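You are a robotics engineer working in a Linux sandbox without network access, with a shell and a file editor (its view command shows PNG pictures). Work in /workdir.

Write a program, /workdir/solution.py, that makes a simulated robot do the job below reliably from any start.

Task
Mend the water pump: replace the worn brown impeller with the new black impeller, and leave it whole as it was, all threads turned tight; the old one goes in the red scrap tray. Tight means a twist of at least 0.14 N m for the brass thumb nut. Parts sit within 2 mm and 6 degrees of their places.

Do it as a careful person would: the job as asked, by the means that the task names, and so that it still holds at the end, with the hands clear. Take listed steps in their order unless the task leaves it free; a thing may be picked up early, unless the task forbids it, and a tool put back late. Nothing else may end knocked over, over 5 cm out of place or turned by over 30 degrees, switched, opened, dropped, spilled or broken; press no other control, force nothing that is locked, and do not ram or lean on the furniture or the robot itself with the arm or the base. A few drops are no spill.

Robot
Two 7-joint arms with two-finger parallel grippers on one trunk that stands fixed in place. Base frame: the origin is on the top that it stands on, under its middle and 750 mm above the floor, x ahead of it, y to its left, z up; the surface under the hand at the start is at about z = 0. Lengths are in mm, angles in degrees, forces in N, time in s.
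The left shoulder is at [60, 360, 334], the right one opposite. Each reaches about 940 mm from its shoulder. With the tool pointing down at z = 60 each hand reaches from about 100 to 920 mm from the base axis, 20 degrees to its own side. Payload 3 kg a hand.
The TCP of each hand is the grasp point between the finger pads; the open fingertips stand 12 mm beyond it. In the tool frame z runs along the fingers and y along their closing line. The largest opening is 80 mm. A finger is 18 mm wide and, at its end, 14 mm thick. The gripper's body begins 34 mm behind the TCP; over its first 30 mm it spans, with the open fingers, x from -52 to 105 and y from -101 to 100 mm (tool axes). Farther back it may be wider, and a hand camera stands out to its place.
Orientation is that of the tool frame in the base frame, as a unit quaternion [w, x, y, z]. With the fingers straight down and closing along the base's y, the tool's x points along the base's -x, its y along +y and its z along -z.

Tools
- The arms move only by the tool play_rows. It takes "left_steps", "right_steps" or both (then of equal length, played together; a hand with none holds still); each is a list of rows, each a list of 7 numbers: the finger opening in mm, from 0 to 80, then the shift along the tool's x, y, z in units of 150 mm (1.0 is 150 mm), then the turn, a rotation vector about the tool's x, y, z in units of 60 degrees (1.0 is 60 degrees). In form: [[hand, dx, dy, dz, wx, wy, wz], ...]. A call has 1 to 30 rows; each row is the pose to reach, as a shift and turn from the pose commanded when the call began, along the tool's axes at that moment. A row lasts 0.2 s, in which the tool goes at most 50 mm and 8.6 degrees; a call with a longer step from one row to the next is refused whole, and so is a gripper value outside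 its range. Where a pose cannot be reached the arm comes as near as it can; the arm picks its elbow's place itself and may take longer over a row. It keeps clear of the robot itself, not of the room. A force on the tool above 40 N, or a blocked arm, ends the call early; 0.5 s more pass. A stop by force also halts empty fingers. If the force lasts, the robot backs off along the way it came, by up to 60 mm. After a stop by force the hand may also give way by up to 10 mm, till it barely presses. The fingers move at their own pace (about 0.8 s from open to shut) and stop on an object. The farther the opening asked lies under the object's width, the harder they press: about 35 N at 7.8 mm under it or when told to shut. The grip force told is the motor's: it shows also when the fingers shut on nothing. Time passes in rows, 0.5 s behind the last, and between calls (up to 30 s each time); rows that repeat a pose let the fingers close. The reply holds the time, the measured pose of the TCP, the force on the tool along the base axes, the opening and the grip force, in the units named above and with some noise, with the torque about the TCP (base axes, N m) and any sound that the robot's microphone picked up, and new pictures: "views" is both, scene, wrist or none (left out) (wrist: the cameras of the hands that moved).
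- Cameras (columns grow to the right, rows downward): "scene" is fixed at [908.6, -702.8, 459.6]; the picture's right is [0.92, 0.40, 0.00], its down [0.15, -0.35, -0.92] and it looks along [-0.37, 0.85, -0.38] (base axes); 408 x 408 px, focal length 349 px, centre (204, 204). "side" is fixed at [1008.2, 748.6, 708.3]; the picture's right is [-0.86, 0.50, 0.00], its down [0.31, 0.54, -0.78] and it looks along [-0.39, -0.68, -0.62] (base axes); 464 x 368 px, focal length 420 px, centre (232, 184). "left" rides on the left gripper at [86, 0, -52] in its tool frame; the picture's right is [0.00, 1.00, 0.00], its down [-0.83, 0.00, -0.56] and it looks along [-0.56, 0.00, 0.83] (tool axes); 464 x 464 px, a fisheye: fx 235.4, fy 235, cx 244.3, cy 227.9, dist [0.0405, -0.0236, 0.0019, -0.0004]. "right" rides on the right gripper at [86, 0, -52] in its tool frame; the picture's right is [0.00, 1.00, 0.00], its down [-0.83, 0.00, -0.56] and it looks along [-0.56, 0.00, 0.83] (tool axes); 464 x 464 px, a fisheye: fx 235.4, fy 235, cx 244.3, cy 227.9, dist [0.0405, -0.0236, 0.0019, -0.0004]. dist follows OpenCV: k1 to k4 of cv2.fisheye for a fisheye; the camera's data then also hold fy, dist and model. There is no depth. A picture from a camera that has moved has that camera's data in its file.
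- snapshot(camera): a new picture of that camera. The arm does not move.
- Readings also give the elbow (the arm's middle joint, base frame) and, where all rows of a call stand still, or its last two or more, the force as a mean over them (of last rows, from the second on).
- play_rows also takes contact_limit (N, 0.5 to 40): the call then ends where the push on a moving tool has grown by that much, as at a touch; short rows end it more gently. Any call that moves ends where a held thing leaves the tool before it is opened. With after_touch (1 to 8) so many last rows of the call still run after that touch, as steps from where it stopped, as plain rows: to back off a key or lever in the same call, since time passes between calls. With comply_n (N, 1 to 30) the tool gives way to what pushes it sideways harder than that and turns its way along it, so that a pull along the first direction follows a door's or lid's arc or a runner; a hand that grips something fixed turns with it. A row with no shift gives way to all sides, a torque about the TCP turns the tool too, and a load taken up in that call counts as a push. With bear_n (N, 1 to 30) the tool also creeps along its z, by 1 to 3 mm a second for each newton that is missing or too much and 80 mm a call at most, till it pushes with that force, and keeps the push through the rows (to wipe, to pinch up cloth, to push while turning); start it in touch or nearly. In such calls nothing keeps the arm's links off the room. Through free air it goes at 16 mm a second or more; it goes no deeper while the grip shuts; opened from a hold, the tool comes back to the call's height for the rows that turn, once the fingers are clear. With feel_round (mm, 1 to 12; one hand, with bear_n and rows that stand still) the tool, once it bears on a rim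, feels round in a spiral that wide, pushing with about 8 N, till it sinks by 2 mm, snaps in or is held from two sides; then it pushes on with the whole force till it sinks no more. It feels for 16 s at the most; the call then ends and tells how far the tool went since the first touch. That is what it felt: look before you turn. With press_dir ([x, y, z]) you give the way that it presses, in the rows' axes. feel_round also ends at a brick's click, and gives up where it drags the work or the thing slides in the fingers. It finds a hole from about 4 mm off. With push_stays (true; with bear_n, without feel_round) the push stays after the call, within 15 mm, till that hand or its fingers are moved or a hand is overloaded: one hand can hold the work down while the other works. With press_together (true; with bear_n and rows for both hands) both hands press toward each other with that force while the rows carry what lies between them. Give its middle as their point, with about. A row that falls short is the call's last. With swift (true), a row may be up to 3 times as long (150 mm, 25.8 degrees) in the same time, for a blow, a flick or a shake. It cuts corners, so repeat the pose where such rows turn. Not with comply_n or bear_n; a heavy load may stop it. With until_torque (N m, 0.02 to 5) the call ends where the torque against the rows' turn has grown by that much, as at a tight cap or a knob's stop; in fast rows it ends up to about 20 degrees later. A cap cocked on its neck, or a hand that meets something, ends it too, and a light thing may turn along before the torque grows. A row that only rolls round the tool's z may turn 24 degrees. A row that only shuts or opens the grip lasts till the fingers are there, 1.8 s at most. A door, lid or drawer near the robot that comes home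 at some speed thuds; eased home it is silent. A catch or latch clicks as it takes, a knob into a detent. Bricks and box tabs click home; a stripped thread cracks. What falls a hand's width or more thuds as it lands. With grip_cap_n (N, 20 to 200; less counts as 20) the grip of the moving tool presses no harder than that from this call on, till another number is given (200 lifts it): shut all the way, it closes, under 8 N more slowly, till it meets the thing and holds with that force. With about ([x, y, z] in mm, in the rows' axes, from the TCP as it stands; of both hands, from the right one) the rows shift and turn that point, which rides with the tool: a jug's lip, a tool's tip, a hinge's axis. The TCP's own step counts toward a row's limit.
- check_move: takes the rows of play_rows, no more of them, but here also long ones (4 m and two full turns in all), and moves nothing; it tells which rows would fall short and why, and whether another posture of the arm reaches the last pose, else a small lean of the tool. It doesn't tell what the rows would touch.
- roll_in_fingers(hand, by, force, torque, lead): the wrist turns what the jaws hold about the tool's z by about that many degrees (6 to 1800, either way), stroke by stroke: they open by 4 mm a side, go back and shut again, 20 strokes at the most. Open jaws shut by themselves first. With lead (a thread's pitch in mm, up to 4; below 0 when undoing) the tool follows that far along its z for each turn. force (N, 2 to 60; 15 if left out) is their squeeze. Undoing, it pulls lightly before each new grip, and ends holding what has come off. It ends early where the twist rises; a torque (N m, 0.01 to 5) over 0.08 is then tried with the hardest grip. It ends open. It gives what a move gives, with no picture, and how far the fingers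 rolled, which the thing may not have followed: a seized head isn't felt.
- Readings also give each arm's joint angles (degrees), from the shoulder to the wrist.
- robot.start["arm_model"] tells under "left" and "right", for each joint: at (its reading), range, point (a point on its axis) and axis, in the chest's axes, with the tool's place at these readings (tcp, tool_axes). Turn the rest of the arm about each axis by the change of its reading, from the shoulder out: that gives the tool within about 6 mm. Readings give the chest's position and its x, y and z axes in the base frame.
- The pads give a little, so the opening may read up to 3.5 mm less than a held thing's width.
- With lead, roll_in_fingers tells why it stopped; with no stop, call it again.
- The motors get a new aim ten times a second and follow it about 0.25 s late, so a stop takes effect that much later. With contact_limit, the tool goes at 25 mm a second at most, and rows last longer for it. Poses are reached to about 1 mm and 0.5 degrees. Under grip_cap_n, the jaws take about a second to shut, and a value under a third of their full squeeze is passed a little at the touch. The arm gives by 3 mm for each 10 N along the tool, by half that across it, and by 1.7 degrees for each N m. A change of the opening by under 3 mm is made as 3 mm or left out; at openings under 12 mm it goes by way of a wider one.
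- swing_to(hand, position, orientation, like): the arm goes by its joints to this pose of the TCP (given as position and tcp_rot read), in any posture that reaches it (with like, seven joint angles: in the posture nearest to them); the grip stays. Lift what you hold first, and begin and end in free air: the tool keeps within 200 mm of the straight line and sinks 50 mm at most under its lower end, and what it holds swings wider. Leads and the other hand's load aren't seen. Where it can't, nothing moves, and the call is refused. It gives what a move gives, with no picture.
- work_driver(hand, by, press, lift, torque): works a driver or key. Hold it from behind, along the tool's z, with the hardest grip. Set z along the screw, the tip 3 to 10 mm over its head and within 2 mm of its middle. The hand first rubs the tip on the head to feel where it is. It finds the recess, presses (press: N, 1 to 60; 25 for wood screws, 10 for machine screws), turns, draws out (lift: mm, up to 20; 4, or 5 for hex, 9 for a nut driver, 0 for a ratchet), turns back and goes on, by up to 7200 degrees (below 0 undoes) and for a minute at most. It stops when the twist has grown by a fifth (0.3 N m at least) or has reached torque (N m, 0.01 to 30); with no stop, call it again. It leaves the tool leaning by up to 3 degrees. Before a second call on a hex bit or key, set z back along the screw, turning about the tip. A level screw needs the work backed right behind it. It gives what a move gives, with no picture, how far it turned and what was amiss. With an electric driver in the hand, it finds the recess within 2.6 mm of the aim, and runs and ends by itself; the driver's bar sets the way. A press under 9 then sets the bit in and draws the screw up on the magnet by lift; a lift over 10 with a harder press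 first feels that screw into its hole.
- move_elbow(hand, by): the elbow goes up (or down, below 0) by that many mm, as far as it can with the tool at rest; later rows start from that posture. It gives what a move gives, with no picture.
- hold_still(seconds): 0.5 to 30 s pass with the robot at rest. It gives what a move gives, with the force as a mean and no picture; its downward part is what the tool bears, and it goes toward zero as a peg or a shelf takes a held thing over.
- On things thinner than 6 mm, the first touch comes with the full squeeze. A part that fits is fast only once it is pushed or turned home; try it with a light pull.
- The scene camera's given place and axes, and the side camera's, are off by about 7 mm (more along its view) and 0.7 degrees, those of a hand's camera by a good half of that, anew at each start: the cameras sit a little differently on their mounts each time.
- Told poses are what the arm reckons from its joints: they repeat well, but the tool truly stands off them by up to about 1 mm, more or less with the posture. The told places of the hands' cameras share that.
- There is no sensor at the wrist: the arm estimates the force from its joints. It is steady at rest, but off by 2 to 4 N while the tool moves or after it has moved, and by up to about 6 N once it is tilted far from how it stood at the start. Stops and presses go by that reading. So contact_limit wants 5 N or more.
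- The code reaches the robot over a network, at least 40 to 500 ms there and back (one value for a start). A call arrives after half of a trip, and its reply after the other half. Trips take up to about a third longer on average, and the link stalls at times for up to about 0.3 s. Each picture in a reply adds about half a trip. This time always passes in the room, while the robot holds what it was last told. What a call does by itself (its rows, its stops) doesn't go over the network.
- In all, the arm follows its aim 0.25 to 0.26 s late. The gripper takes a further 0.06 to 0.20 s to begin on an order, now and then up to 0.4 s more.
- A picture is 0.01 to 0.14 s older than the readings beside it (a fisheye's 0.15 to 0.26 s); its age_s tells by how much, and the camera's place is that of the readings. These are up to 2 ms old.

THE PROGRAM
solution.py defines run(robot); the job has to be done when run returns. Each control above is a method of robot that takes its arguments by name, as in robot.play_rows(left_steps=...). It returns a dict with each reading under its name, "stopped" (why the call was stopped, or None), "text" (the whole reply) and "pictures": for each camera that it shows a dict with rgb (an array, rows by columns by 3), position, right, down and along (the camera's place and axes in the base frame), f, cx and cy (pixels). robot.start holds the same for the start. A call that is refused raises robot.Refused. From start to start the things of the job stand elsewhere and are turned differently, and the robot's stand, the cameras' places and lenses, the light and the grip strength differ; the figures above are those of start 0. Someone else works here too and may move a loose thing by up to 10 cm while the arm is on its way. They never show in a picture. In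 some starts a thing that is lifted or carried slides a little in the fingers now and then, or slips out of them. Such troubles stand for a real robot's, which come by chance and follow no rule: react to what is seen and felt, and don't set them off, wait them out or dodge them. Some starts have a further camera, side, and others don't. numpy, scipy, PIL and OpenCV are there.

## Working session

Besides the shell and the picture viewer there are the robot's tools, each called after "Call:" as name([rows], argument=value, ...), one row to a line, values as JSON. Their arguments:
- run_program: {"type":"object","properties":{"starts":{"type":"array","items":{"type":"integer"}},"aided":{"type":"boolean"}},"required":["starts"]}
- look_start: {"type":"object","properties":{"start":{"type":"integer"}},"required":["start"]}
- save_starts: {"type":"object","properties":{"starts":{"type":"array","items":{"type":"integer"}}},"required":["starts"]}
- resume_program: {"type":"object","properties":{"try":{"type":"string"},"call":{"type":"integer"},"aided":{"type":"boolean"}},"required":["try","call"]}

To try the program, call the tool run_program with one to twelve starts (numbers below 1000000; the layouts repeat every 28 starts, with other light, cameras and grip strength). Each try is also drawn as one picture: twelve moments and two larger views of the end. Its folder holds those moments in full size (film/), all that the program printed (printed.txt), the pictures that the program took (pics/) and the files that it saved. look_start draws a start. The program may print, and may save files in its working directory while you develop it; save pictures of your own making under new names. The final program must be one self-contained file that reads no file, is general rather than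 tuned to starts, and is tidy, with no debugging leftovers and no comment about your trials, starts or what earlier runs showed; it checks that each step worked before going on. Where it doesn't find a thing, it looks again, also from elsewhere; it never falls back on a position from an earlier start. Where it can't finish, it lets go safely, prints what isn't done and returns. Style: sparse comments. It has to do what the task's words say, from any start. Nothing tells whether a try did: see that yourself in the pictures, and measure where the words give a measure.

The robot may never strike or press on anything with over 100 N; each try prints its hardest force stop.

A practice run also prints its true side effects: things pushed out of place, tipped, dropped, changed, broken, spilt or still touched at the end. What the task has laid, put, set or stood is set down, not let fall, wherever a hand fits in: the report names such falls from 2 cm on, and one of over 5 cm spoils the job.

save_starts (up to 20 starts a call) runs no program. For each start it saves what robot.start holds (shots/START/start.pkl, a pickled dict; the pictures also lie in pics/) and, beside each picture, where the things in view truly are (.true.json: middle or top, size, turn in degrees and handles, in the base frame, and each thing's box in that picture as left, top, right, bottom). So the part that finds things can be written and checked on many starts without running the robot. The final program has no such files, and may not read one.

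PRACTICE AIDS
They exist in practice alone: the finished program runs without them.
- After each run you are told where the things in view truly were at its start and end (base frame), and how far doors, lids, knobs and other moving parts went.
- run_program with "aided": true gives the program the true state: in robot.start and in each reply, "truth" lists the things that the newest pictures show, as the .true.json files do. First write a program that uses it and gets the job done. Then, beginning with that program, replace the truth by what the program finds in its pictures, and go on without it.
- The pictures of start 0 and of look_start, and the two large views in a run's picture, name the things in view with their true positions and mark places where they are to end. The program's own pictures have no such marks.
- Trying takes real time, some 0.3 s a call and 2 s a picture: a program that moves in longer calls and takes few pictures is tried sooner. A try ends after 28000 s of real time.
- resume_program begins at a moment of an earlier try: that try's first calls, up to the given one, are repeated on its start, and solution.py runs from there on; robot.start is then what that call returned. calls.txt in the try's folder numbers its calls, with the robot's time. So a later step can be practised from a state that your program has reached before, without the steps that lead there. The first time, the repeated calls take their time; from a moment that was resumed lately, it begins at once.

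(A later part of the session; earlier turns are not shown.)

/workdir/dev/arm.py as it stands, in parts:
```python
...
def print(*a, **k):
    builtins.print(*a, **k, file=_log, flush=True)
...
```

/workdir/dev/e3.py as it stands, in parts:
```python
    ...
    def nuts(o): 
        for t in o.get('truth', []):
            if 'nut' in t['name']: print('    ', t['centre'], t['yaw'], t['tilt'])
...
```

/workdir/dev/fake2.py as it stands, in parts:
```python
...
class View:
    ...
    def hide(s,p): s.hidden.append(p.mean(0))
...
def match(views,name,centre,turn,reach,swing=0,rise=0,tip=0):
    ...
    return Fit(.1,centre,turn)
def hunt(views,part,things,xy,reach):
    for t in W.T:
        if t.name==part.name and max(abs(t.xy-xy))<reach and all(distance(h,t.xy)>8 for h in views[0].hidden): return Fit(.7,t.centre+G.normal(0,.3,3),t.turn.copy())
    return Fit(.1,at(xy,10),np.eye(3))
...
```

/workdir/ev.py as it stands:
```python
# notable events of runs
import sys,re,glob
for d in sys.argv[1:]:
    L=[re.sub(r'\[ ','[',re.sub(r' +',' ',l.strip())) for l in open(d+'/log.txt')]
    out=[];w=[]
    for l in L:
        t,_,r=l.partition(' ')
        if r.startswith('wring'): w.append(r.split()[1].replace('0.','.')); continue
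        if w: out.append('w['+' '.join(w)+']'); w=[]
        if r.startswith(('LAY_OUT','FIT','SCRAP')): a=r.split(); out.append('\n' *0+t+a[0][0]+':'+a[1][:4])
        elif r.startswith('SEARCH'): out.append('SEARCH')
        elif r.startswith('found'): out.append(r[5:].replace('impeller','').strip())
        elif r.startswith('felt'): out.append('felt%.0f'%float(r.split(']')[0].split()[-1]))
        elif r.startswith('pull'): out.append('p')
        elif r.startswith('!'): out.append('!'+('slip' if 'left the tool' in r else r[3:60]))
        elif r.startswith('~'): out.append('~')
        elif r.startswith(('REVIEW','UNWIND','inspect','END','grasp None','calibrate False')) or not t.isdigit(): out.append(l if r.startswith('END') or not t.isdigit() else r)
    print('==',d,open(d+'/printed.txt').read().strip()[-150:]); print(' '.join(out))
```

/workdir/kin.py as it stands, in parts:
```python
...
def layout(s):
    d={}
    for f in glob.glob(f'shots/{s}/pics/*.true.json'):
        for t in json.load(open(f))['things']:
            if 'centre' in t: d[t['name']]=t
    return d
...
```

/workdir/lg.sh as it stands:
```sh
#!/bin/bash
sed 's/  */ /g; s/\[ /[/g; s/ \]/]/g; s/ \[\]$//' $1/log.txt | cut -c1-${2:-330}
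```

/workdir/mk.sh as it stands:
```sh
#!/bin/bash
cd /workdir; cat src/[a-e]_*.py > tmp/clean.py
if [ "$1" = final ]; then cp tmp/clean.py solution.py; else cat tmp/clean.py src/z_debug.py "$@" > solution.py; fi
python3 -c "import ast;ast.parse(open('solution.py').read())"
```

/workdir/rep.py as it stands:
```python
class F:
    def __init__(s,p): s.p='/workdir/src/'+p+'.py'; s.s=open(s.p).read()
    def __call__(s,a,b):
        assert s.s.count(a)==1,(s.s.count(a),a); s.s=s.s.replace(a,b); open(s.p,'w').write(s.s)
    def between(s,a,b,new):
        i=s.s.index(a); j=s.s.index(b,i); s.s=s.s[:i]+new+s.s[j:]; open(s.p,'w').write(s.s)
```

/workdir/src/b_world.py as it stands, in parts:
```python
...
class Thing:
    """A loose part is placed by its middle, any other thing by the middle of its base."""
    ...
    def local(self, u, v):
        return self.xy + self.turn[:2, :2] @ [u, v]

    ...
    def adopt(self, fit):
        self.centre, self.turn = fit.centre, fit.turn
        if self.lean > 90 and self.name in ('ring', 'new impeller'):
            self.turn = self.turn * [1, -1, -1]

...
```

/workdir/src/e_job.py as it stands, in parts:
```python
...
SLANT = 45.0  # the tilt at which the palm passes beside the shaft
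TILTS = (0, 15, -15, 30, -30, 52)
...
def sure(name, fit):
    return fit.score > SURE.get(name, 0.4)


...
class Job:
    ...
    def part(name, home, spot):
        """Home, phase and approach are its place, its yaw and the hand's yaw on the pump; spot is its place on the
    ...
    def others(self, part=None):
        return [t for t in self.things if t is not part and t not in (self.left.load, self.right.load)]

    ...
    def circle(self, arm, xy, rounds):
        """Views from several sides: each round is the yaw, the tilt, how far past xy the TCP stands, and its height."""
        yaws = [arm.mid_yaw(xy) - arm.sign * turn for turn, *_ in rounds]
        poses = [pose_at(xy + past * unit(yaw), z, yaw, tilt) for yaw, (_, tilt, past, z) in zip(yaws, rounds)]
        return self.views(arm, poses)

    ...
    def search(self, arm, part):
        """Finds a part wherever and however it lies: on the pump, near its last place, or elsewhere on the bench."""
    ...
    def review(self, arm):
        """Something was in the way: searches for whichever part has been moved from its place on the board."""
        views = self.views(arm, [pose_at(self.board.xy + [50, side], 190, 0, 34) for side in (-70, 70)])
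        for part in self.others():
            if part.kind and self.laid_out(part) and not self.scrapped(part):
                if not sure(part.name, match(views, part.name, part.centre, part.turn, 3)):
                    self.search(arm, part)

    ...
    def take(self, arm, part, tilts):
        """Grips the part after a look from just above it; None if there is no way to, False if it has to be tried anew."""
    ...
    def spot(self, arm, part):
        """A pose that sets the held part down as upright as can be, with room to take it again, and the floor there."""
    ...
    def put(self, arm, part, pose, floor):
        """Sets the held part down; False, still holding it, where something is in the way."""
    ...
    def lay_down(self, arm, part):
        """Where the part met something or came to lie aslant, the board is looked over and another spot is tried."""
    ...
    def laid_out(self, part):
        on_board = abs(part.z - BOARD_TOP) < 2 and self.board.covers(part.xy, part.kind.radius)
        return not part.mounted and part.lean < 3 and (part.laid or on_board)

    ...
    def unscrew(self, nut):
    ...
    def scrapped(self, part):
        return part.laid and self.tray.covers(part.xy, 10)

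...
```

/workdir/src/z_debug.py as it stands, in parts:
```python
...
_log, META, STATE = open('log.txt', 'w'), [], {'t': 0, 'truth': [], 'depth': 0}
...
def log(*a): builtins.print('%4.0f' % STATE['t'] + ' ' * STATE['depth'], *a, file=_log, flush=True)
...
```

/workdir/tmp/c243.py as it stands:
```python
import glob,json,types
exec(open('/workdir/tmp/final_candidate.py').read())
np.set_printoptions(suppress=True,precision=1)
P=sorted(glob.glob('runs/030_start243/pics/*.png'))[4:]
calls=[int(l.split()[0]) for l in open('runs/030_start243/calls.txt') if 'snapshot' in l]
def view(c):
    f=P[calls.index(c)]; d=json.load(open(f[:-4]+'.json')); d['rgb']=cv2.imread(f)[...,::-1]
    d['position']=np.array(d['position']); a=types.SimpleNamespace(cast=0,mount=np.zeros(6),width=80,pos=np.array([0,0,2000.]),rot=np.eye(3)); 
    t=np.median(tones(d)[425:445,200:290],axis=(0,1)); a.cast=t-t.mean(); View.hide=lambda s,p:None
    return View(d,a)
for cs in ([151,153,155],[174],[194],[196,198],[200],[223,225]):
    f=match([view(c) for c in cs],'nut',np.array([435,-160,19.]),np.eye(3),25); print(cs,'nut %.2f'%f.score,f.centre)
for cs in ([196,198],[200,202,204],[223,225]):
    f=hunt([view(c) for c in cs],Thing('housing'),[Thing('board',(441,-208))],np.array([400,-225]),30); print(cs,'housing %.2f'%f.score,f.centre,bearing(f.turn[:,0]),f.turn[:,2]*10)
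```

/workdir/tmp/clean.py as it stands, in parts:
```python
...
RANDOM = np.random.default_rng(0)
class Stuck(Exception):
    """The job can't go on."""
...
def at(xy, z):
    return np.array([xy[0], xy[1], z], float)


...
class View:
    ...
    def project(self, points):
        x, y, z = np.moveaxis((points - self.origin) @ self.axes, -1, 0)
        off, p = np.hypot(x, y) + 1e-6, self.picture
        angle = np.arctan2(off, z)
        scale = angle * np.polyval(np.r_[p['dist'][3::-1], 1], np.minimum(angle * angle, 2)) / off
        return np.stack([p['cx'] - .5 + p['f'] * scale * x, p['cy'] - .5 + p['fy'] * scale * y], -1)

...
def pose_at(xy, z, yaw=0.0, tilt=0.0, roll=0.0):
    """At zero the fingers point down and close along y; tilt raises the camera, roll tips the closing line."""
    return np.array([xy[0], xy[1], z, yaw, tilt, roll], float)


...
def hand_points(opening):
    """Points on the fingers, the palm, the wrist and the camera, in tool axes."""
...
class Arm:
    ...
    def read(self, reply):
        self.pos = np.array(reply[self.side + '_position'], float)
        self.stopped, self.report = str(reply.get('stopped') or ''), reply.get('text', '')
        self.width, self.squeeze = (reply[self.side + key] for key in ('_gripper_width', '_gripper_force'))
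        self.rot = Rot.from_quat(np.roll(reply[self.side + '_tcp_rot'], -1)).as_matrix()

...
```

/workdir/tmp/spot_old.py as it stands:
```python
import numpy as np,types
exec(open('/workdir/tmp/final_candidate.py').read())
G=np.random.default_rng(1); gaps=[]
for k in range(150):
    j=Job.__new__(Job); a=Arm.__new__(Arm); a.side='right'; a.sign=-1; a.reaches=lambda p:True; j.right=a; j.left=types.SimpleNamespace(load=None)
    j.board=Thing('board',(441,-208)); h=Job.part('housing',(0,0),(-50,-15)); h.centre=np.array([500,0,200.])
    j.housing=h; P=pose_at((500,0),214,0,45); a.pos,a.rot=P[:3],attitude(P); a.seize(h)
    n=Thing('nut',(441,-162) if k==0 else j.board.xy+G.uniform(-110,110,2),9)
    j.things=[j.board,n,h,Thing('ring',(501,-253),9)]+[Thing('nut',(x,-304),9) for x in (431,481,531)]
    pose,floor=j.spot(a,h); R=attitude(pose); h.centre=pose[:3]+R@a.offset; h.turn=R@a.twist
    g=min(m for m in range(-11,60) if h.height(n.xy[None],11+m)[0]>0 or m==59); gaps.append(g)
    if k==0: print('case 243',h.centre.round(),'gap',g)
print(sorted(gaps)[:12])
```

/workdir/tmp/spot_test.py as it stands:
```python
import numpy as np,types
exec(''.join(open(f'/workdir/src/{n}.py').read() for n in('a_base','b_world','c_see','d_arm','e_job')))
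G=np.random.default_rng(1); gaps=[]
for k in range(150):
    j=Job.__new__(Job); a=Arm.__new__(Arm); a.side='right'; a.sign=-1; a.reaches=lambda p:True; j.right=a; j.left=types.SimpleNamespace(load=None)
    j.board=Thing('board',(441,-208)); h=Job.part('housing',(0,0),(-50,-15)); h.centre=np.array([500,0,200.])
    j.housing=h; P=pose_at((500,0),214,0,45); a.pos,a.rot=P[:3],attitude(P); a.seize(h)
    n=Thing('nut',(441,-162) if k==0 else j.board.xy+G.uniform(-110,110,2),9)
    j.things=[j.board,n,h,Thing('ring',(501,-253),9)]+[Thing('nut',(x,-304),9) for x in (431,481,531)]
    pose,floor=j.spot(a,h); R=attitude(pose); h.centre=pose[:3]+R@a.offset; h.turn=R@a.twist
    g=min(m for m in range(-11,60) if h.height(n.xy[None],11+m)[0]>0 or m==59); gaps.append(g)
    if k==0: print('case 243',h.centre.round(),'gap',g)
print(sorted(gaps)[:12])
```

```bash
cd /workdir && sed -i 's/(441,-162) if/(433,-165) if/; s/range(150)/range(1)/' tmp/spot_old.py && python3 tmp/spot_old.py | head -1 && sed 's/(441,-162) if/(433,-165) if/; s/range(150)/range(1)/' tmp/spot_test.py > tmp/s2.py && python3 tmp/s2.py | head -1; ./mk.sh && timeout 500 python3 dev/fake2.py "range(30,50)" 0.004 | cut -c1-170
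```

```text
case 243 [ 401. -223.   25.] gap -4
case 243 [ 391. -393.   16.] gap 59
30 OK  t 1116 pics 88 ['drop worn impeller 180', 'moved housing']
31 OK  t 1191 pics 89 ['drop housing 20', 'drop housing 0', 'drop nut 90']
32 OK  t 1043 pics 76 ['drop nut 0', 'back nut']
33 OK  t 1159 pics 88 ['moved nut', 'back new impeller', 'drop nut 90', 'drop nut 0']
34 OK  t 1229 pics 87 ['drop nut 90', 'back nut', 'drop nut 180', 'back housing']
35 OK  t 1200 pics 91 ['drop nut 180', 'drop worn impeller 180', 'moved cup']
36 OK  t 1447 pics 122 ['drop nut 0', 'HIT 3 [438.9 -26.1 120.5]', 'drop worn impeller 90', 'moved new impeller', 'HIT 65 [439.1 -25.4  59. ]', 'back housing', 'drop ring
37 OK  t 1166 pics 89 ['drop new impeller 90', 'moved new impeller', 'drop new impeller 90']
38 OK  t 1160 pics 91 ['drop nut 0', 'moved nut', 'drop nut 0']
39 OK  t 1070 pics 78 ['moved nut', 'back worn impeller']
40 OK  t 1276 pics 99 ['back housing', 'drop new impeller 180', 'drop new impeller 90', 'back ring', 'moved nut']
41 OK  t 1121 pics 83 ['back nut', 'drop cup 90', 'back new impeller', 'moved cup']
42 OK  t 1074 pics 76 ['moved nut', 'HIT 4 [461.3   6.8  59. ]', 'back ring']
43 OK  t 1058 pics 71 ['back nut', 'back nut', 'back cup']
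44 OK  t 1238 pics 96 ['drop cup 180', 'drop cup 0', 'back cup', 'moved nut']
45 OK  t 1781 pics 141 ['drop nut 0', 'drop ring 180', 'drop housing 20', 'HIT 10 [ 396.7 -215.5   75. ]', 'drop worn impeller 180', 'moved ring', 'drop nut 90', 'drop nu
46 OK  t 1086 pics 81 ['drop nut 180', 'moved nut']
```

```bash
cd /workdir && cat >> tmp/c243.py <<'E'
v=view(147); xs=np.arange(250,800,2.); ys=np.arange(-800,100,2.)
pts=np.array([(x,y,0) for x in xs for y in ys]); px=v.project(pts).astype(np.float32).reshape(len(xs),len(ys),2)
im=cv2.remap(np.ascontiguousarray(v.picture['rgb'][...,::-1]),px,None,cv2.INTER_LINEAR); im=cv2.resize(im,None,fx=2,fy=2)
for y in range(-800,100,100): cv2.line(im,(y+800,0),(y+800,549),(0,255,255),1); cv2.putText(im,str(y),(y+802,12),0,.45,(0,255,255),1)
for x in range(300,800,100): cv2.line(im,(0,x-250),(900,x-250),(0,255,255),1); cv2.putText(im,str(x),(2,x-252),0,.45,(0,255,255),1)
cv2.imwrite('tmp/top243.png',im)
E
sed -i '/^for cs in/,+1d' tmp/c243.py; python3 tmp/c243.py
```

```text
(no output)
```

View /workdir/tmp/top243.png

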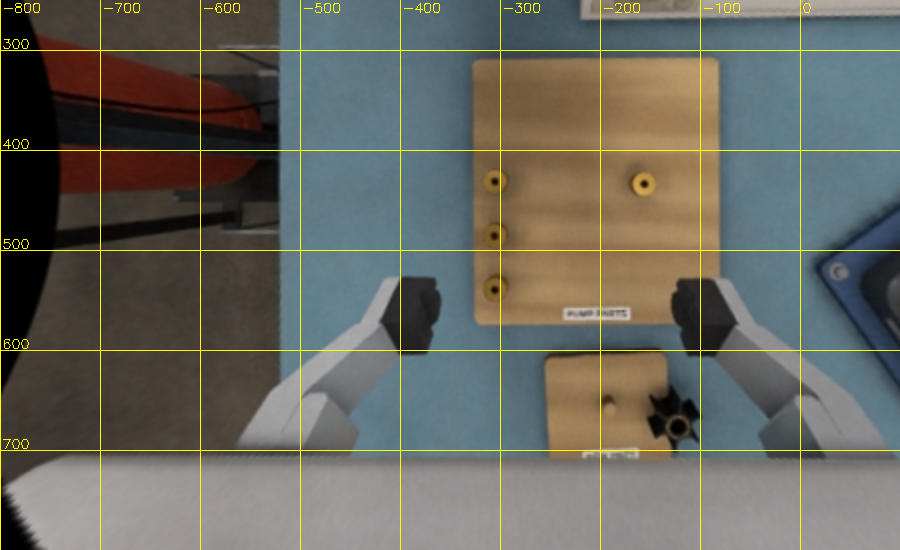

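Call:
run_program(starts=[243], aided=true)

```text
start 243: the program ran to its end; ended at 1259 s after 599 calls; force stops 0; side effects: none; picture: runs/031_start243/film.png
truly, at the start (base frame, mm): water pump base middle [552.0, 125.0, 63.0], turned 36.0 degrees; black impeller middle [653.0, -137.0, 20.0], turned -156.0 degrees; cream pump housing middle [552.0, 125.0, 59.0], turned 36.0 degrees; blue slinger ring middle [552.0, 125.0, 81.0], turned 36.0 degrees; brass thumb nut middle [488.0, 128.0, 59.0], turned 36.0 degrees; brass thumb nut middle [569.0, 187.0, 59.0], turned 36.0 degrees; brass thumb nut middle [535.0, 63.0, 59.0], turned 36.0 degrees; brass thumb nut middle [616.0, 122.0, 59.0], turned 36.0 degrees; red scrap tray top [553.0, 413.0, 4.0], turned 91.0 degrees; pump board middle [441.0, -208.0, 5.0], turned 90.0 degrees; new part board middle [655.0, -196.0, 11.0], turned 93.0 degrees; red scrap tray middle [553.0, 413.0, 15.0], turned 91.0 degrees; water pump leaflet middle [173.0, -15.0, 133.0], turned 91.0 degrees
truly, at the end (base frame, mm): water pump base middle [553.0, 119.0, 63.0], turned 33.0 degrees; black impeller middle [553.0, 119.0, 53.0], turned 34.0 degrees; cream pump housing middle [553.0, 120.0, 58.0], turned 33.0 degrees; blue slinger ring middle [553.0, 119.0, 80.0], turned 34.0 degrees; brass thumb nut middle [489.0, 125.0, 59.0], turned 9.0 degrees; brass thumb nut middle [573.0, 180.0, 59.0], turned 96.0 degrees; brass thumb nut middle [533.0, 58.0, 59.0], turned -108.0 degrees; brass thumb nut middle [617.0, 113.0, 59.0], turned -83.0 degrees; worn brown impeller middle [556.0, 417.0, 15.0], turned -59.0 degrees; red scrap tray top [553.0, 413.0, 4.0], turned 91.0 degrees; used spark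 plug middle [426.0, 745.0, 45.0], turned 0.0 degrees; used spark plug middle [390.0, 745.0, 45.0], turned 0.0 degrees; red scrap tray middle [553.0, 413.0, 15.0], turned 91.0 degrees; spark plug block middle [426.0, 745.0, 15.0], turned 0.0 degrees; trolling motor tiller middle [344.0, -813.0, 56.0], turned to -35.0 degrees (shut -35.0, open 35.0)
truly, parts that move: trolling motor tiller turns from -35 (shut) to 35 (open) degrees: -35 at the start, -35 to -35 on the way, -35 at the end
```

```bash
cd /workdir; python3 ev.py runs/031_* | cut -c1-900; ./lg.sh runs/031_start243 130 | grep "housing\|pump" | awk '{ if ($0 ~ /pump/) { if ($0 ~ /d \[-?[2-9]|d \[-?[0-9.]+ -?[2-9]/) print } else print }' | head -30
```

```text
== runs/031_start243 
SEARCH new  [652.4 -136.4 19.3] lean 1 109L:nut p 187L:nut p 261L:nut p 328L:nut p p 410L:ring ~ 442L:hous ~ 474L:cup ~ 516L:worn ~ REVIEW SEARCH housing [390. -159.5 26. ] lean 0 590S:worn 620F:new 620L:new 646F:new felt59 684F:cup 719F:hous 753F:ring felt91 791F:nut felt76 822F:nut w[1 1 1] 876F:nut !slip !oubt 80.0 0.0 0.0 28.7 None SEARCH nut [479.5 -303.6 19. ] lean 0 917F:nut 949F:nut w[1 1 1] 1000F:nut 1025F:nut w[1 1 0 0 1 1 0 1 1] 1138F:nut 1158F:nut w[0 1 1 1] inspect 1259 END
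 8 . #3 pump 0.71 d [22.4 82.8 0.] err [0.4 -2.2] yaw 0.0
 57 . #10 housing 0.49 d [0.2 0.3 0.] err [-0.9 0.3 0.] yaw -1.4
 57 . #10 housing 0.38 d [0.1 0.3 0.] err [-1. 0.3 0.] yaw -179.3
 442 LAY_OUT housing
 450 . #28 housing 0.67 d [0.7 -0.2 0.] err [0.4 0.1 0.] yaw 0.0
 474 . #29 housing 0.73 d [-0.4 -0. 0.] err [-0.4 0.4 0.] yaw 0.4
 544 . #35 housing 0.15 d [-0.8 2.4 0.] err [-2.2 -62.2 0.] yaw 0.4
 544 SEARCH housing
 549 . #37 housing 0.75 d [-0. -0.1 0.] err [-1.3 -0.2 0.] yaw 0.1
 549 . #37 housing 0.62 d [-0.2 -0.1 0.] err [-1.5 -0.2 0.] yaw -179.6
 549 . #37 hunt housing 0.75 [389.7 -159.2 26.] lean 0 err [-1.3 -0.2 0.] yaw 0.1
 566 . #40 housing 0.63 d [0. 0.1 0.] err [-1. -0.5 -0.] yaw 0.1
 566 . #40 housing 0.59 d [0. 0. 0.] err [-1. -0.5 -0.] yaw 180.0
 566 . #40 hunt housing 0.63 [390. -159.5 26.] lean 0 err [-1. -0.5 -0.] yaw 0.1
 566 found housing [390. -159.5 26.] lean 0 
 719 FIT housing
 729 . #53 housing 0.72 d [0.1 0.6 0.] err [-0.9 0.1 -0.] yaw 0.2
 744 . #54 housing 0.72 d [0.8 -0.5 0.9] err [0.1 0.2 1.1] yaw 0.4
 753 . #55 housing 0.65 d [-0.3 0.3 0.] err [-0.9 -0.4 0.] yaw -0.7
 944 . #69 pump 0.72 d [-0.7 -5.6 0.] err [-1.5 0.6] yaw -0.4
```

```bash
cd /workdir && cat > tmp/x_hinder.py <<'E'

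_ach = Job.achieve
def ach(job, what, part):
    if what == 'take off' and part is job.nuts[3]:
        part.spot = np.array([-20., 38.] if job.board.xy[1] > -260 else [-45., 30.])
    _ach(job, what, part)
    if what == 'take off' and part is job.nuts[3]:
        part.centre = at(job.board.xy + [-60, -95], 19); log('FALSIFIED')
    if what == 'fit' and part is job.ring: raise Stuck('test over')
Job.achieve = ach
E
./mk.sh tmp/x_hinder.py
```

```text
(no output)
```

Call:
run_program(starts=[243,113], aided=true)

```text
start 243: the program ran to its end; ended at 2882 s after 806 calls; force stops 4, the hardest at 53 N; side effects: none; picture: runs/032_start243/film.png
truly, at the start (base frame, mm): water pump base middle [552.0, 125.0, 63.0], turned 36.0 degrees; black impeller middle [653.0, -137.0, 20.0], turned -156.0 degrees; cream pump housing middle [552.0, 125.0, 59.0], turned 36.0 degrees; blue slinger ring middle [552.0, 125.0, 81.0], turned 36.0 degrees; brass thumb nut middle [488.0, 128.0, 59.0], turned 36.0 degrees; brass thumb nut middle [569.0, 187.0, 59.0], turned 36.0 degrees; brass thumb nut middle [535.0, 63.0, 59.0], turned 36.0 degrees; brass thumb nut middle [616.0, 122.0, 59.0], turned 36.0 degrees; red scrap tray top [553.0, 413.0, 4.0], turned 91.0 degrees; pump board middle [441.0, -208.0, 5.0], turned 90.0 degrees; new part board middle [655.0, -196.0, 11.0], turned 93.0 degrees; red scrap tray middle [553.0, 413.0, 15.0], turned 91.0 degrees; water pump leaflet middle [173.0, -15.0, 133.0], turned 91.0 degrees
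truly, at the end (base frame, mm): water pump base middle [555.0, 135.0, 63.0], turned 37.0 degrees; steel liner cup middle [554.0, 135.0, 54.0], turned 41.0 degrees; black impeller middle [653.0, -137.0, 20.0], turned -156.0 degrees; cream pump housing middle [523.0, 262.0, 21.0], turned 109.0 degrees; blue slinger ring middle [501.0, -254.0, 14.0], turned 180.0 degrees; brass thumb nut middle [531.0, -305.0, 19.0], turned -91.0 degrees; brass thumb nut middle [421.0, -170.0, 19.0], turned -24.0 degrees; brass thumb nut middle [482.0, -305.0, 19.0], turned 145.0 degrees; brass thumb nut middle [432.0, -305.0, 19.0], turned 136.0 degrees; red scrap tray top [553.0, 413.0, 4.0], turned 91.0 degrees; used spark plug middle [426.0, 745.0, 45.0], turned 0.0 degrees; used spark plug middle [390.0, 745.0, 45.0], turned 0.0 degrees; red scrap tray middle [553.0, 413.0, 15.0], turned 91.0 degrees; spark plug block middle [426.0, 745.0, 15.0], turned 0.0 degrees; trolling motor tiller middle [344.0, -813.0, 56.0], turned to -35.0 degrees (shut -35.0, open 35.0)
truly, parts that move: trolling motor tiller turns from -35 (shut) to 35 (open) degrees: -35 at the start, -35 to -35 on the way, -35 at the end
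The pump is not mended: could not take off the housing
Not done: take off the housing, take off the cup, take off the worn impeller, scrap the worn impeller, fit the new impeller, fit the cup, fit the housing, fit the ring, fit the nut, fit the nut, fit the nut, fit the nut

start 113: the program ran to its end; ended at 2543 s after 731 calls; force stops 1, the hardest at 40 N; side effects: none; picture: runs/032_start113/film.png
truly, at the start (base frame, mm): water pump base middle [408.0, -4.0, 63.0], turned 73.0 degrees; black impeller middle [709.0, -316.0, 18.0], turned -79.0 degrees; cream pump housing middle [408.0, -4.0, 59.0], turned 73.0 degrees; blue slinger ring middle [408.0, -4.0, 81.0], turned 73.0 degrees; brass thumb nut middle [355.0, -40.0, 59.0], turned 73.0 degrees; brass thumb nut middle [385.0, 55.0, 59.0], turned 73.0 degrees; brass thumb nut middle [432.0, -64.0, 59.0], turned 73.0 degrees; brass thumb nut middle [461.0, 31.0, 59.0], turned 73.0 degrees; red scrap tray top [550.0, 316.0, 4.0], turned 91.0 degrees; red scrap tray middle [550.0, 316.0, 15.0], turned 91.0 degrees; pump board middle [445.0, -300.0, 5.0], turned 90.0 degrees; new part board middle [645.0, -295.0, 11.0], turned 90.0 degrees
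truly, at the end (base frame, mm): water pump base middle [408.0, -5.0, 63.0], turned 73.0 degrees; steel liner cup middle [407.0, -5.0, 54.0], turned 72.0 degrees; black impeller middle [709.0, -316.0, 18.0], turned -79.0 degrees; cream pump housing middle [572.0, 124.0, 17.0], turned 33.0 degrees; blue slinger ring middle [505.0, -339.0, 14.0], turned 0.0 degrees; brass thumb nut middle [534.0, -394.0, 19.0], turned -6.0 degrees; brass thumb nut middle [401.0, -268.0, 19.0], turned 113.0 degrees; brass thumb nut middle [484.0, -395.0, 19.0], turned -49.0 degrees; brass thumb nut middle [434.0, -395.0, 19.0], turned 145.0 degrees; red scrap tray top [550.0, 316.0, 4.0], turned 91.0 degrees; used spark plug middle [426.0, 645.0, 45.0], turned 0.0 degrees; used spark plug middle [390.0, 645.0, 45.0], turned 0.0 degrees; spark plug block middle [426.0, 645.0, 15.0], turned 0.0 degrees; plug tester hood middle [182.0, 750.0, 127.0], turned to -0.0 degrees (shut 0.0, open 100.0); invoice pad middle [480.0, 800.0, 4.0], turned 90.0 degrees; spark plug tester test key middle [266.0, 772.0, 50.0], slid to -0.0 (shut 0.0, open 2.0)
truly, parts that move: plug tester hood turns from 0 (shut) to 100 (open) degrees: -0 at the start, -0 to -0 on the way, -0 at the end; spark plug tester test key slides from 0 (shut) to 2 (open) mm: -0 at the start, -0 to -0 on the way, -0 at the end; trolling motor tiller turns from -35 (shut) to 35 (open) degrees: -34.5 at the start, -34.7 to -34.5 on the way, -34.6 at the end
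The pump is not mended: could not take off the housing
Not done: take off the housing, take off the cup, take off the worn impeller, scrap the worn impeller, fit the new impeller, fit the cup, fit the housing, fit the ring, fit the nut, fit the nut, fit the nut, fit the nut
```

```bash
cd /workdir; ./lg.sh runs/032_start113 170 | sed -n '/FALSIFIED/,$p' | grep -v "\. #[0-9]* \(pump\|open\)" | sed -n '5,62p'
```

```text
 407 ease [0.1 0.1 1.7] [-2.4 0.3 4.] w 30.8 37.2
 409 . #27 ring 0.87 d [0.3 0. 0.] err [-0. -0.6 0.]
 409 LAY_OUT housing
 413 . #28 housing 0.69 d [-0.2 -0.3 0.] err [-0.2 -0.1 -0.] yaw -0.1
 413 grasp [408.6 -2.8 73. 72.9 45. 0.]
 429 ease [1.4 -0.4 21.4] [-1. -1.1 0.6] w 59.7 38.7
 430 REVIEW
 435 . #30 ring 0.32 d [-0.5 0.1 0.] err [-0.5 -0.4 0.]
 435 SEARCH ring
 440 . #32 hunt ring 0.32 [488.2 -308.6 238.6] lean 90 err [-16.8 30.4 224.6]
 460 . #35 hunt ring 0.06 [499.3 -322.8 366.1] lean 90 err [-5.7 16.2 352.1]
 460 . #35 hunt ring 0.14 [462.3 -427.6 15.6] lean 90 err [-42.7 -88.6 1.6]
 482 . #37 hunt ring 0.32 [425.8 -103.5 27.9] lean 90 err [-79.2 235.5 13.9]
 501 . #40 hunt ring 0.06 [439.6 -103.9 177.5] lean 90 err [-65.4 235.1 163.5]
 501 . #40 hunt ring 0.26 [339.6 -65.8 28.] lean 90 err [-165.4 273.2 14.]
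 522 . #42 hunt ring 0.43 [460.9 -88.3 27.5] lean 90 err [-44.1 250.7 13.5]
 541 . #45 hunt ring 0.06 [479.1 -98.2 155.9] lean 90 err [-25.9 240.8 141.9]
 541 . #45 hunt ring 0.43 [487.9 -3.1 27.7] lean 90 err [-17.1 335.9 13.7]
 572 . #48 hunt ring 0.06 [488.7 5.6 156.1] lean 90 err [-16.3 344.6 142.1]
 572 . #48 hunt ring 0.46 [447.1 -106.9 15.7] lean 90 err [-57.9 232.1 1.7]
 605 . #51 hunt ring 0.06 [443.2 -121.7 152.1] lean 90 err [-61.8 217.3 138.1]
 622 . #53 hunt ring 0.31 [452.1 -342.4 238.8] lean 90 err [-52.9 -3.4 224.8]
 642 . #56 hunt ring 0.06 [458.2 -355.4 367.3] lean 90 err [-46.8 -16.4 353.3]
 642 . #56 hunt ring 0.14 [381.8 -427.2 16.] lean 90 err [-123.2 -88.2 2.]
 664 . #58 hunt ring 0.79 [504.4 -338.4 12.5] lean 25 err [-0.6 0.6 -1.5]
 683 . #61 hunt ring 0.06 [498.6 -341.9 165.9] lean 90 err [-6.4 -2.9 151.9]
 683 . #61 hunt ring 0.27 [534.3 -266.3 165.9] lean 90 err [29.3 72.7 151.9]
 707 . #63 hunt ring 0.24 [416.9 91.8 28.] lean 90 err [-88.1 430.8 14.]
 717 ! [' far as the arm can: row 4 (row 4: the arm is stretched; short by 23.0 mm and 0.0 degrees)'] [568.6 128.8 209.2] [-1.8 0.6 -3.1]
 719 ! [' far as the arm can: row 1 (row 1: the arm is stretched; short by 21.0 mm and 0.0 degrees)'] [569.5 128.6 209.] [-2.9 0.4 -2.2]
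 719 . #65 hunt ring 0.32 [488.1 38.6 27.8] lean 90 err [-16.9 377.6 13.8]
 737 . #68 hunt ring 0.06 [497.5 28. 162.3] lean 90 err [-7.5 367. 148.3]
 737 . #68 hunt ring 0.27 [475.1 104.7 162.4] lean 90 err [-29.9 443.7 148.4]
 755 ! doubt 80.0 0.0 79.6 0.1 None
 759 SEARCH housing
 763 . #70 housing 0.33 d [-0. -0.1 0.] err [-89. -734.5 -36.] yaw 80.4 TILT 28
 763 . #70 housing 0.29 d [2.7 0.3 0.] err [-86.2 -734.1 -36.] yaw -101.7 TILT 28
 763 . #70 hunt housing 0.33 [387. -686.5 17.] lean 0 err [-89. -734.5 -36.] yaw 80.4 TILT 28
 775 ! ['the right wrist leant on something, up to 33 N', 'hardest press of base, trunk or arm so far: 32 N', 'stopped in row 16 (right hand): the arm was blocked (hand o
 776 ! ['the right wrist leant on something, up to 33 N', 'hardest press of base, trunk or arm so far: 32 N', 'stopped in row 2 (right hand): the arm was blocked (hand on
 778 ! ['the right wrist leant on something, up to 24 N', 'hardest press of base, trunk or arm so far: 32 N', 'stopped in row 2 (right hand): the arm was blocked (hand on
 778 . #73 housing 0.31 d [-0. 0. 0.] err [-85.1 -724.1 -36.] yaw -7.6 TILT 28
 778 . #73 housing 0.29 d [0. -0. 0.] err [-85. -724.1 -36.] yaw 172.4 TILT 28
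 778 . #73 hunt housing 0.31 [390.9 -676.1 17.] lean 0 err [-85.1 -724.1 -36.] yaw -7.6 TILT 28
 778 . #73 housing 0.37 d [-0. 0.1 0.] err [-1.6 -730.7 -26.8] yaw 139.1 TILT 28
 778 . #73 housing 0.26 d [-0.1 -0.1 0.] err [-1.7 -730.9 -26.8] yaw -40.7 TILT 28
 778 . #73 hunt housing 0.37 [474.4 -682.7 26.2] lean 48 err [-1.6 -730.7 -26.8] yaw 139.1 TILT 28
 798 ! FORCE <genexpr> follow fly t: 798.0 left_position: [480.5, 559.9, 339.4] left_tcp_rot: [-0.001, 0.0, 1.0, 0.0] left_force: [0.0, 1.3, 0.8] left_ft_torque: [-0.16, 
 801 ! ['the right wrist leant on something, up to 24 N', 'hardest press of base, trunk or arm so far: 32 N', 'stopped in row 8 (right hand): the arm was blocked'] [456.1
 803 ! ['the right wrist leant on something, up to 11 N', 'hardest press of base, trunk or arm so far: 32 N', 'stopped in row 3 (right hand): the arm was blocked'] [457.8
 803 . #76 housing 0.22 d [-0. -0. 0.] err [-4. -723.9 -36.] yaw -7.1 TILT 28
 803 . #76 housing 0.18 d [-6. -0.1 0.] err [-10. -724. -36.] yaw 173.1 TILT 28
 803 . #76 hunt housing 0.22 [472. -675.9 17.] lean 0 err [-4. -723.9 -36.] yaw -7.1 TILT 28
 803 . #76 housing 0.38 d [0. -0.1 0.] err [79.7 -412.8 8.1] yaw -98.8 TILT 28
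 803 . #76 housing 0.32 d [0.1 -0.4 0.] err [79.7 -413.2 8.1] yaw 81.3 TILT 28
 803 . #76 hunt housing 0.38 [555.7 -364.8 61.1] lean 58 err [79.7 -412.8 8.1] yaw -98.8 TILT 28
 826 ! ['hardest press of base, trunk or arm so far: 32 N'] [550.7 -355.2 136.5] [0.1 -0.7 -0.2]
 830 ! ['hardest press of base, trunk or arm so far: 32 N'] [547.3 -371.1 135.9] [-0.1 0.1 -1.1]
```

```bash
cd /workdir && ./lg.sh runs/032_start243 170 | sed -n '/FALSIFIED/,$p' | grep -v "\. #[0-9]* \(pump\|open\|housing\)" | sed -n '8,50p'
```

```text
 409 SEARCH ring
 414 ! ['far as the arm can: row 20 (row 20: the arm is stretched; short by 1.0 mm and 3.0 degrees)'] [554.2 120.7 202.] [1.4 -1.3 1.2]
 421 . #29 ring 0.67 d [0.5 0.4 -2.2] err [-0.5 -0.1 -2.2]
 421 . #29 ring 0.68 d [0.5 0.5 -38.3] err [-0.5 0. -3.3]
 421 found ring [551. 124.6 81.] lean 0 mounted
 421 LAY_OUT ring
 421 ~ no reach right hand would fall short: row 4, 5 (row 4: the arm is stretched; short by 15.0 mm and 41.0 degrees; no clear posture reaches the last pose from here; i
 426 . #30 ring 0.69 d [0.2 0.8 0.] err [0.3 -0. 0.]
 426 grasp [550.5 123. 92.5 215. 45. 0.]
 446 ease [-0.3 0.5 1.6] [-1.6 2.7 6.] w 31.0 29.1
 449 . #31 ring 0.91 d [-0.4 -0.1 0.] err [-0.9 0.5 0.]
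 449 LAY_OUT housing
 449 ~ no reach right hand would fall short: row 1, 2 (row 1: the arm is stretched; short by 72.0 mm and 7.0 degrees; no clear posture reaches the last pose from here; it
 458 grasp [550.7 122.9 73. 216.5 45. 0.]
 467 ! ['stopped in row 8 (right hand): the held thing left the tool'] [551.2 122.7 164.6] [0.2 0.5 0.9]
 467 ! doubt 80.0 0.1 0.0 26.1 None
 472 SEARCH housing
 477 ! ['far as the arm can: row 20 (row 20: the arm is stretched; short by 1.0 mm and 3.0 degrees)'] [555.5 120.1 210.9] [1.3 -1.2 2.]
 484 found housing [550.7 125.5 59.] lean 0 mounted
 484 LAY_OUT housing
 484 ~ no reach right hand would fall short: row 4, 5 (row 4: the arm is stretched; short by 13.0 mm and 40.0 degrees; no clear posture reaches the last pose from here; i
 492 grasp [550.9 123.3 73. 217. 45. 0.]
 513 ease [1.1 -0.1 20.5] [0. 2.3 0.9] w 59.8 36.9
 514 REVIEW
 518 . #38 nut 0.60 d [1.1 2.6 0.] err [0. 2.3 0.]
 518 . #38 nut 0.56 d [2.1 2.9 0.] err [-0.2 2.1 0.]
 518 . #38 nut 0.57 d [3.3 1.1 0.] err [2.1 1. 0.]
 518 . #38 nut 0.07 d [12.6 0.2 0.] err [-38.6 0.3 0.]
 518 SEARCH nut
 525 . #40 hunt nut 0.58 [418.3 -168.6 20.] lean 90 err [-0.7 0.4 1.]
 543 . #43 hunt nut 0.06 [432.9 -183.3 130.6] lean 90 err [13.9 -14.3 111.6]
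 543 . #43 hunt nut 0.18 [367.2 -213.6 130.9] lean 90 err [-51.8 -44.6 111.9]
 563 . #45 hunt nut 0.52 [417.5 -169.9 19.] lean 0 err [-1.5 -0.9 0.]
 582 . #48 hunt nut 0.06 [403.1 -180.1 128.9] lean 90 err [-15.9 -11.1 109.9]
 582 . #48 hunt nut 0.19 [490. -299.8 19.] lean 0 err [10. 4.2 0.]
 606 . #50 hunt nut 0.27 [564.1 -242.2 19.9] lean 90 err [35.1 61.8 0.9]
 622 . #52 hunt nut 0.25 [455.8 -347. 228.2] lean 90 err [-24.2 -43. 209.2]
 636 . #54 hunt nut 0.40 [641.3 -210.2 19.] lean 180 err [112.3 93.8 0.]
 656 . #57 hunt nut 0.06 [647.7 -223. 130.5] lean 90 err [118.7 81. 111.5]
 656 . #57 hunt nut 0.23 [620.3 -269.2 130.6] lean 90 err [91.3 34.8 111.6]
 678 . #59 hunt nut 0.23 [479.9 87. 229.5] lean 90 err [60.9 256. 210.5]
 687 ! [' far as the arm can: row 4 (row 4: the arm is stretched; short by 21.0 mm and 0.0 degrees)'] [570. 128.3 209.4] [1.3 1. -0.4]
 688 ! [' far as the arm can: row 1 (row 1: the arm is stretched; short by 21.0 mm and 0.0 degrees)'] [570.7 127.6 209.1] [1.1 1.1 -0.4]
```

```bash
cd /workdir && python3 - <<'E'
from rep import F
j=F('e_job')
j.between('    def lay_down(self','    def laid_out(self','''    def lay_down(self, arm, part):
        """A spot where the part meets something or comes to lie aslant is barred till the board has been looked over."""
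        for attempt in range(5):
            pose, floor = self.spot(arm, part)
            released = self.put(arm, part, pose, floor)
            if not released or 3 < part.lean < 45:
                self.barred.append(Thing('housing', part.xy, floor, part.yaw))
            elif self.barred:
                self.barred.clear()
                self.review()
            if released:
                return
        raise Stuck('no room for the ' + part.name)

    def lay_out(self, part):
        """Moves a part, from wherever it is, to the board or beside it."""
        arm = self.right
        if part.name == 'nut' and part.mounted:
            held = self.unscrew(part)
        else:
            held = self.take(arm, part, [SLANT] if part.mounted else list(TILTS))
        if held is None and not part.mounted and part.xy[1] > self.board.local(0, 0)[1] + 120:
            arm = self.left
            held = self.take(arm, part, list(TILTS))
        if held:
            self.lay_down(arm, part)
        elif held is None:
            self.search(self.right, part)

'''.replace('self.board.local(0, 0)[1]','self.board.xy[1]'))
j("part.tight = part.laid = part.hindered = False","part.tight = part.laid = False")
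j("        self.things = []\n        self.steps","        self.things, self.barred = [], []\n        self.steps")
j("things, hand = self.others(), hand_points(part.kind.opening)\n        places","things, hand = self.others() + self.barred, hand_points(part.kind.opening)\n        wanted = self.board.xy + (part.spot if arm is self.right else (0, 120))\n        places")
j("np.linalg.norm(places - self.board.xy - part.spot, axis=1)","np.linalg.norm(places - wanted, axis=1)")
j.between('    def review(self','    # ------------------------------------------------------------ taking and putting','''    def review(self):
        """Something was in the way: searches for whichever part has been moved from its place on the board."""
        views = self.views(self.right, [pose_at(self.board.xy + [50, side], 190, 0, 34) for side in (-70, 70)])
        for part in self.others():
            if part.kind and self.laid_out(part) and not self.scrapped(part):
                if not sure(part.name, match(views, part.name, part.centre, part.turn, 3)):
                    self.search(self.right, part)

    def comb(self, arm, part, xy):
        """Spots the part from above xy, then makes sure of it from close by."""
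        if xy[1] > self.board.xy[1] + 400:
            arm = self.left
        elif xy[1] < self.board.xy[1]:
            arm = self.right
        xy = np.clip(xy, (420, self.board.xy[1] - 200), (650, self.tray.xy[1] + 60))
        high = self.views(arm, [pose_at(xy + [50, side], 210, 0, 34) for side in (-40, 40)])
        ruled_out = [t.points() for t in self.things if t.name == part.name]
        for candidate in range(3):
            fit = self.hunt(high, part, xy, 170, ruled_out)
            if fit.score < 0.3:
                break
            close = self.circle(arm, fit.centre[:2], [(turn, 0, -10, fit.centre[2] + 75) for turn in (-110, -10, 90)])
            better = self.hunt(close, part, fit.centre[:2], 15, ruled_out)
            if sure(part.name, better):
                part.adopt(better)
                return True
            ruled_out.append(fit.centre + part.hull @ fit.turn.T)
        return False

    def hunt(self, views, part, xy, reach, ruled_out):
        """Hunts round xy, but only on the bench between the board's side and the tray's."""
        for view in views:
            for points in ruled_out:
                view.hide(points)
        corners = np.clip([xy - reach, xy + reach], (300, self.board.xy[1] - 280), (800, self.tray.xy[1] + 160))
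        return hunt(views, part, self.others(), RANDOM.uniform(*corners, (20000, 2)), int(1500 + 30 * reach))

''')
j("self.review(self.right)","self.review()")
c=F('c_see')
c('''def hunt(views, part, things, xy, reach):
    """The best fit of a part that may lie any way up on the things within reach of xy."""
    places = xy + RANDOM.uniform(-reach, reach, (20000, 2))
''','''def hunt(views, part, things, places, count):
    """The best fit of a part that may lie any way up on the things at these places, from count guesses for each way."""
''')
c("chance = np.where(places[:, 0] > 300, colour, 0) ** 4 + 1e-9","chance = colour ** 4 + 1e-9")
c("step, count, fits = min(part.kind.radius / 4, 6), int(1500 + 30 * reach), []","step, fits = min(part.kind.radius / 4, 6), []")
E
grep -n "review(\|hunt(" src/e_job.py src/z_debug.py | cut -c1-140
python3 - <<'E'
s=open('/workdir/dev/fake2.py').read()
s=s.replace("def hunt(views,part,things,xy,reach):\n","def hunt(views,part,things,places,count):\n    xy=places.mean(0)\n").replace("max(abs(t.xy-xy))<reach and all(","np.all(t.xy>places.min(0)) and np.all(t.xy<places.max(0)) and all(")
open('/workdir/dev/fake2.py','w').write(s)
E
python3 - <<'E'
import sys; sys.path.insert(0,'/workdir')
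from kin import layout
import numpy as np
R=[]
for n in range(28):
    d=layout(n); b=d['pump board']['centre']; R.append((d['water pump base']['centre'][1]-b[1], d['black impeller']['centre'][1]-b[1], d['black impeller']['centre'][0], d['red scrap tray']['centre'][1]-b[1], b[1]))
R=np.array(R); print(R.min(0),R.max(0))
E
```

```text
src/e_job.py:217:    def review(self):
src/e_job.py:235:            fit = self.hunt(high, part, xy, 170, ruled_out)
src/e_job.py:239:            better = self.hunt(close, part, fit.centre[:2], 15, ruled_out)
src/e_job.py:246:    def hunt(self, views, part, xy, reach, ruled_out):
src/e_job.py:252:        return hunt(views, part, self.others(), RANDOM.uniform(*corners, (20000, 2)), int(1500 + 30 * reach))
src/e_job.py:305:        self.review()
src/e_job.py:362:                self.review()
[ 265. -100.  592.  546. -400.] [ 357.   83.  712.  640. -200.]
```

```bash
cd /workdir && python3 - <<'E'
from rep import F
j=F('e_job')
j('''    def comb(self, arm, part, xy):
        """Spots the part from above xy, then makes sure of it from close by."""
        if xy[1] > self.board.xy[1] + 400:
            arm = self.left
        elif xy[1] < self.board.xy[1]:
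            arm = self.right
''','''    def comb(self, part, xy):
        """Spots the part from above xy, then makes sure of it from close by."""
        arm = self.left if xy[1] > 60 else self.right
''')
j("self.comb(arm, part, np.array(xy))","self.comb(part, np.array(xy))")
j("part.xy[1] > self.board.xy[1] + 120:","part.xy[1] > 0:")
E
cat > tmp/x_hinder.py <<'E'

_ach = Job.achieve
def ach(job, what, part):
    if what == 'take off' and part is job.nuts[3]:
        part.spot = np.array([-20., 38.] if job.board.xy[1] > -260 else [-45., 30.])
    _ach(job, what, part)
    if what == 'take off' and part is job.nuts[3]:
        part.centre = at(job.board.xy + [-60, -95], 19); log('FALSIFIED')
    if what == 'fit' and part is job.housing: raise Stuck('test over')
Job.achieve = ach
_trav = Job.travel
def trav(job, *a):
    if STATE['t'] > 1150: raise Stuck('too long')
    _trav(job, *a)
Job.travel = trav
E
./mk.sh tmp/x_hinder.py; timeout 280 python3 dev/fake2.py "range(50,58)" 0.004 | cut -c1-170
```

```text
50 OK  t 1226 pics 100 ['moved nut', 'drop worn impeller 180', 'back housing', 'drop nut 180', 'drop nut 90']
51 OK  t 1264 pics 98 ['drop nut 0', 'back nut', 'drop new impeller 90', 'back new impeller', 'back housing', 'back ring', 'drop nut 180', 'moved nut']
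52 OK  t 1185 pics 95 ['drop nut 0', 'HIT 4 [ 484.6 -395.1   37. ]', 'drop nut 0', 'drop new impeller 90', 'HIT 3 [ 582.6 -223.4   55.9]', 'back new impeller', 'moved rin
53 OK  t 1240 pics 101 ['drop nut 0', 'drop nut 0', 'drop nut 180', 'drop worn impeller 180', 'moved new impeller', 'back ring']
54 OK  t 1036 pics 73 ['moved nut']
55 OK  t 1215 pics 95 ['drop housing 20', 'drop housing 20', 'HIT 21 [ 439.9 -265.2   66. ]', 'moved housing', 'back new impeller', 'drop ring 0']
```

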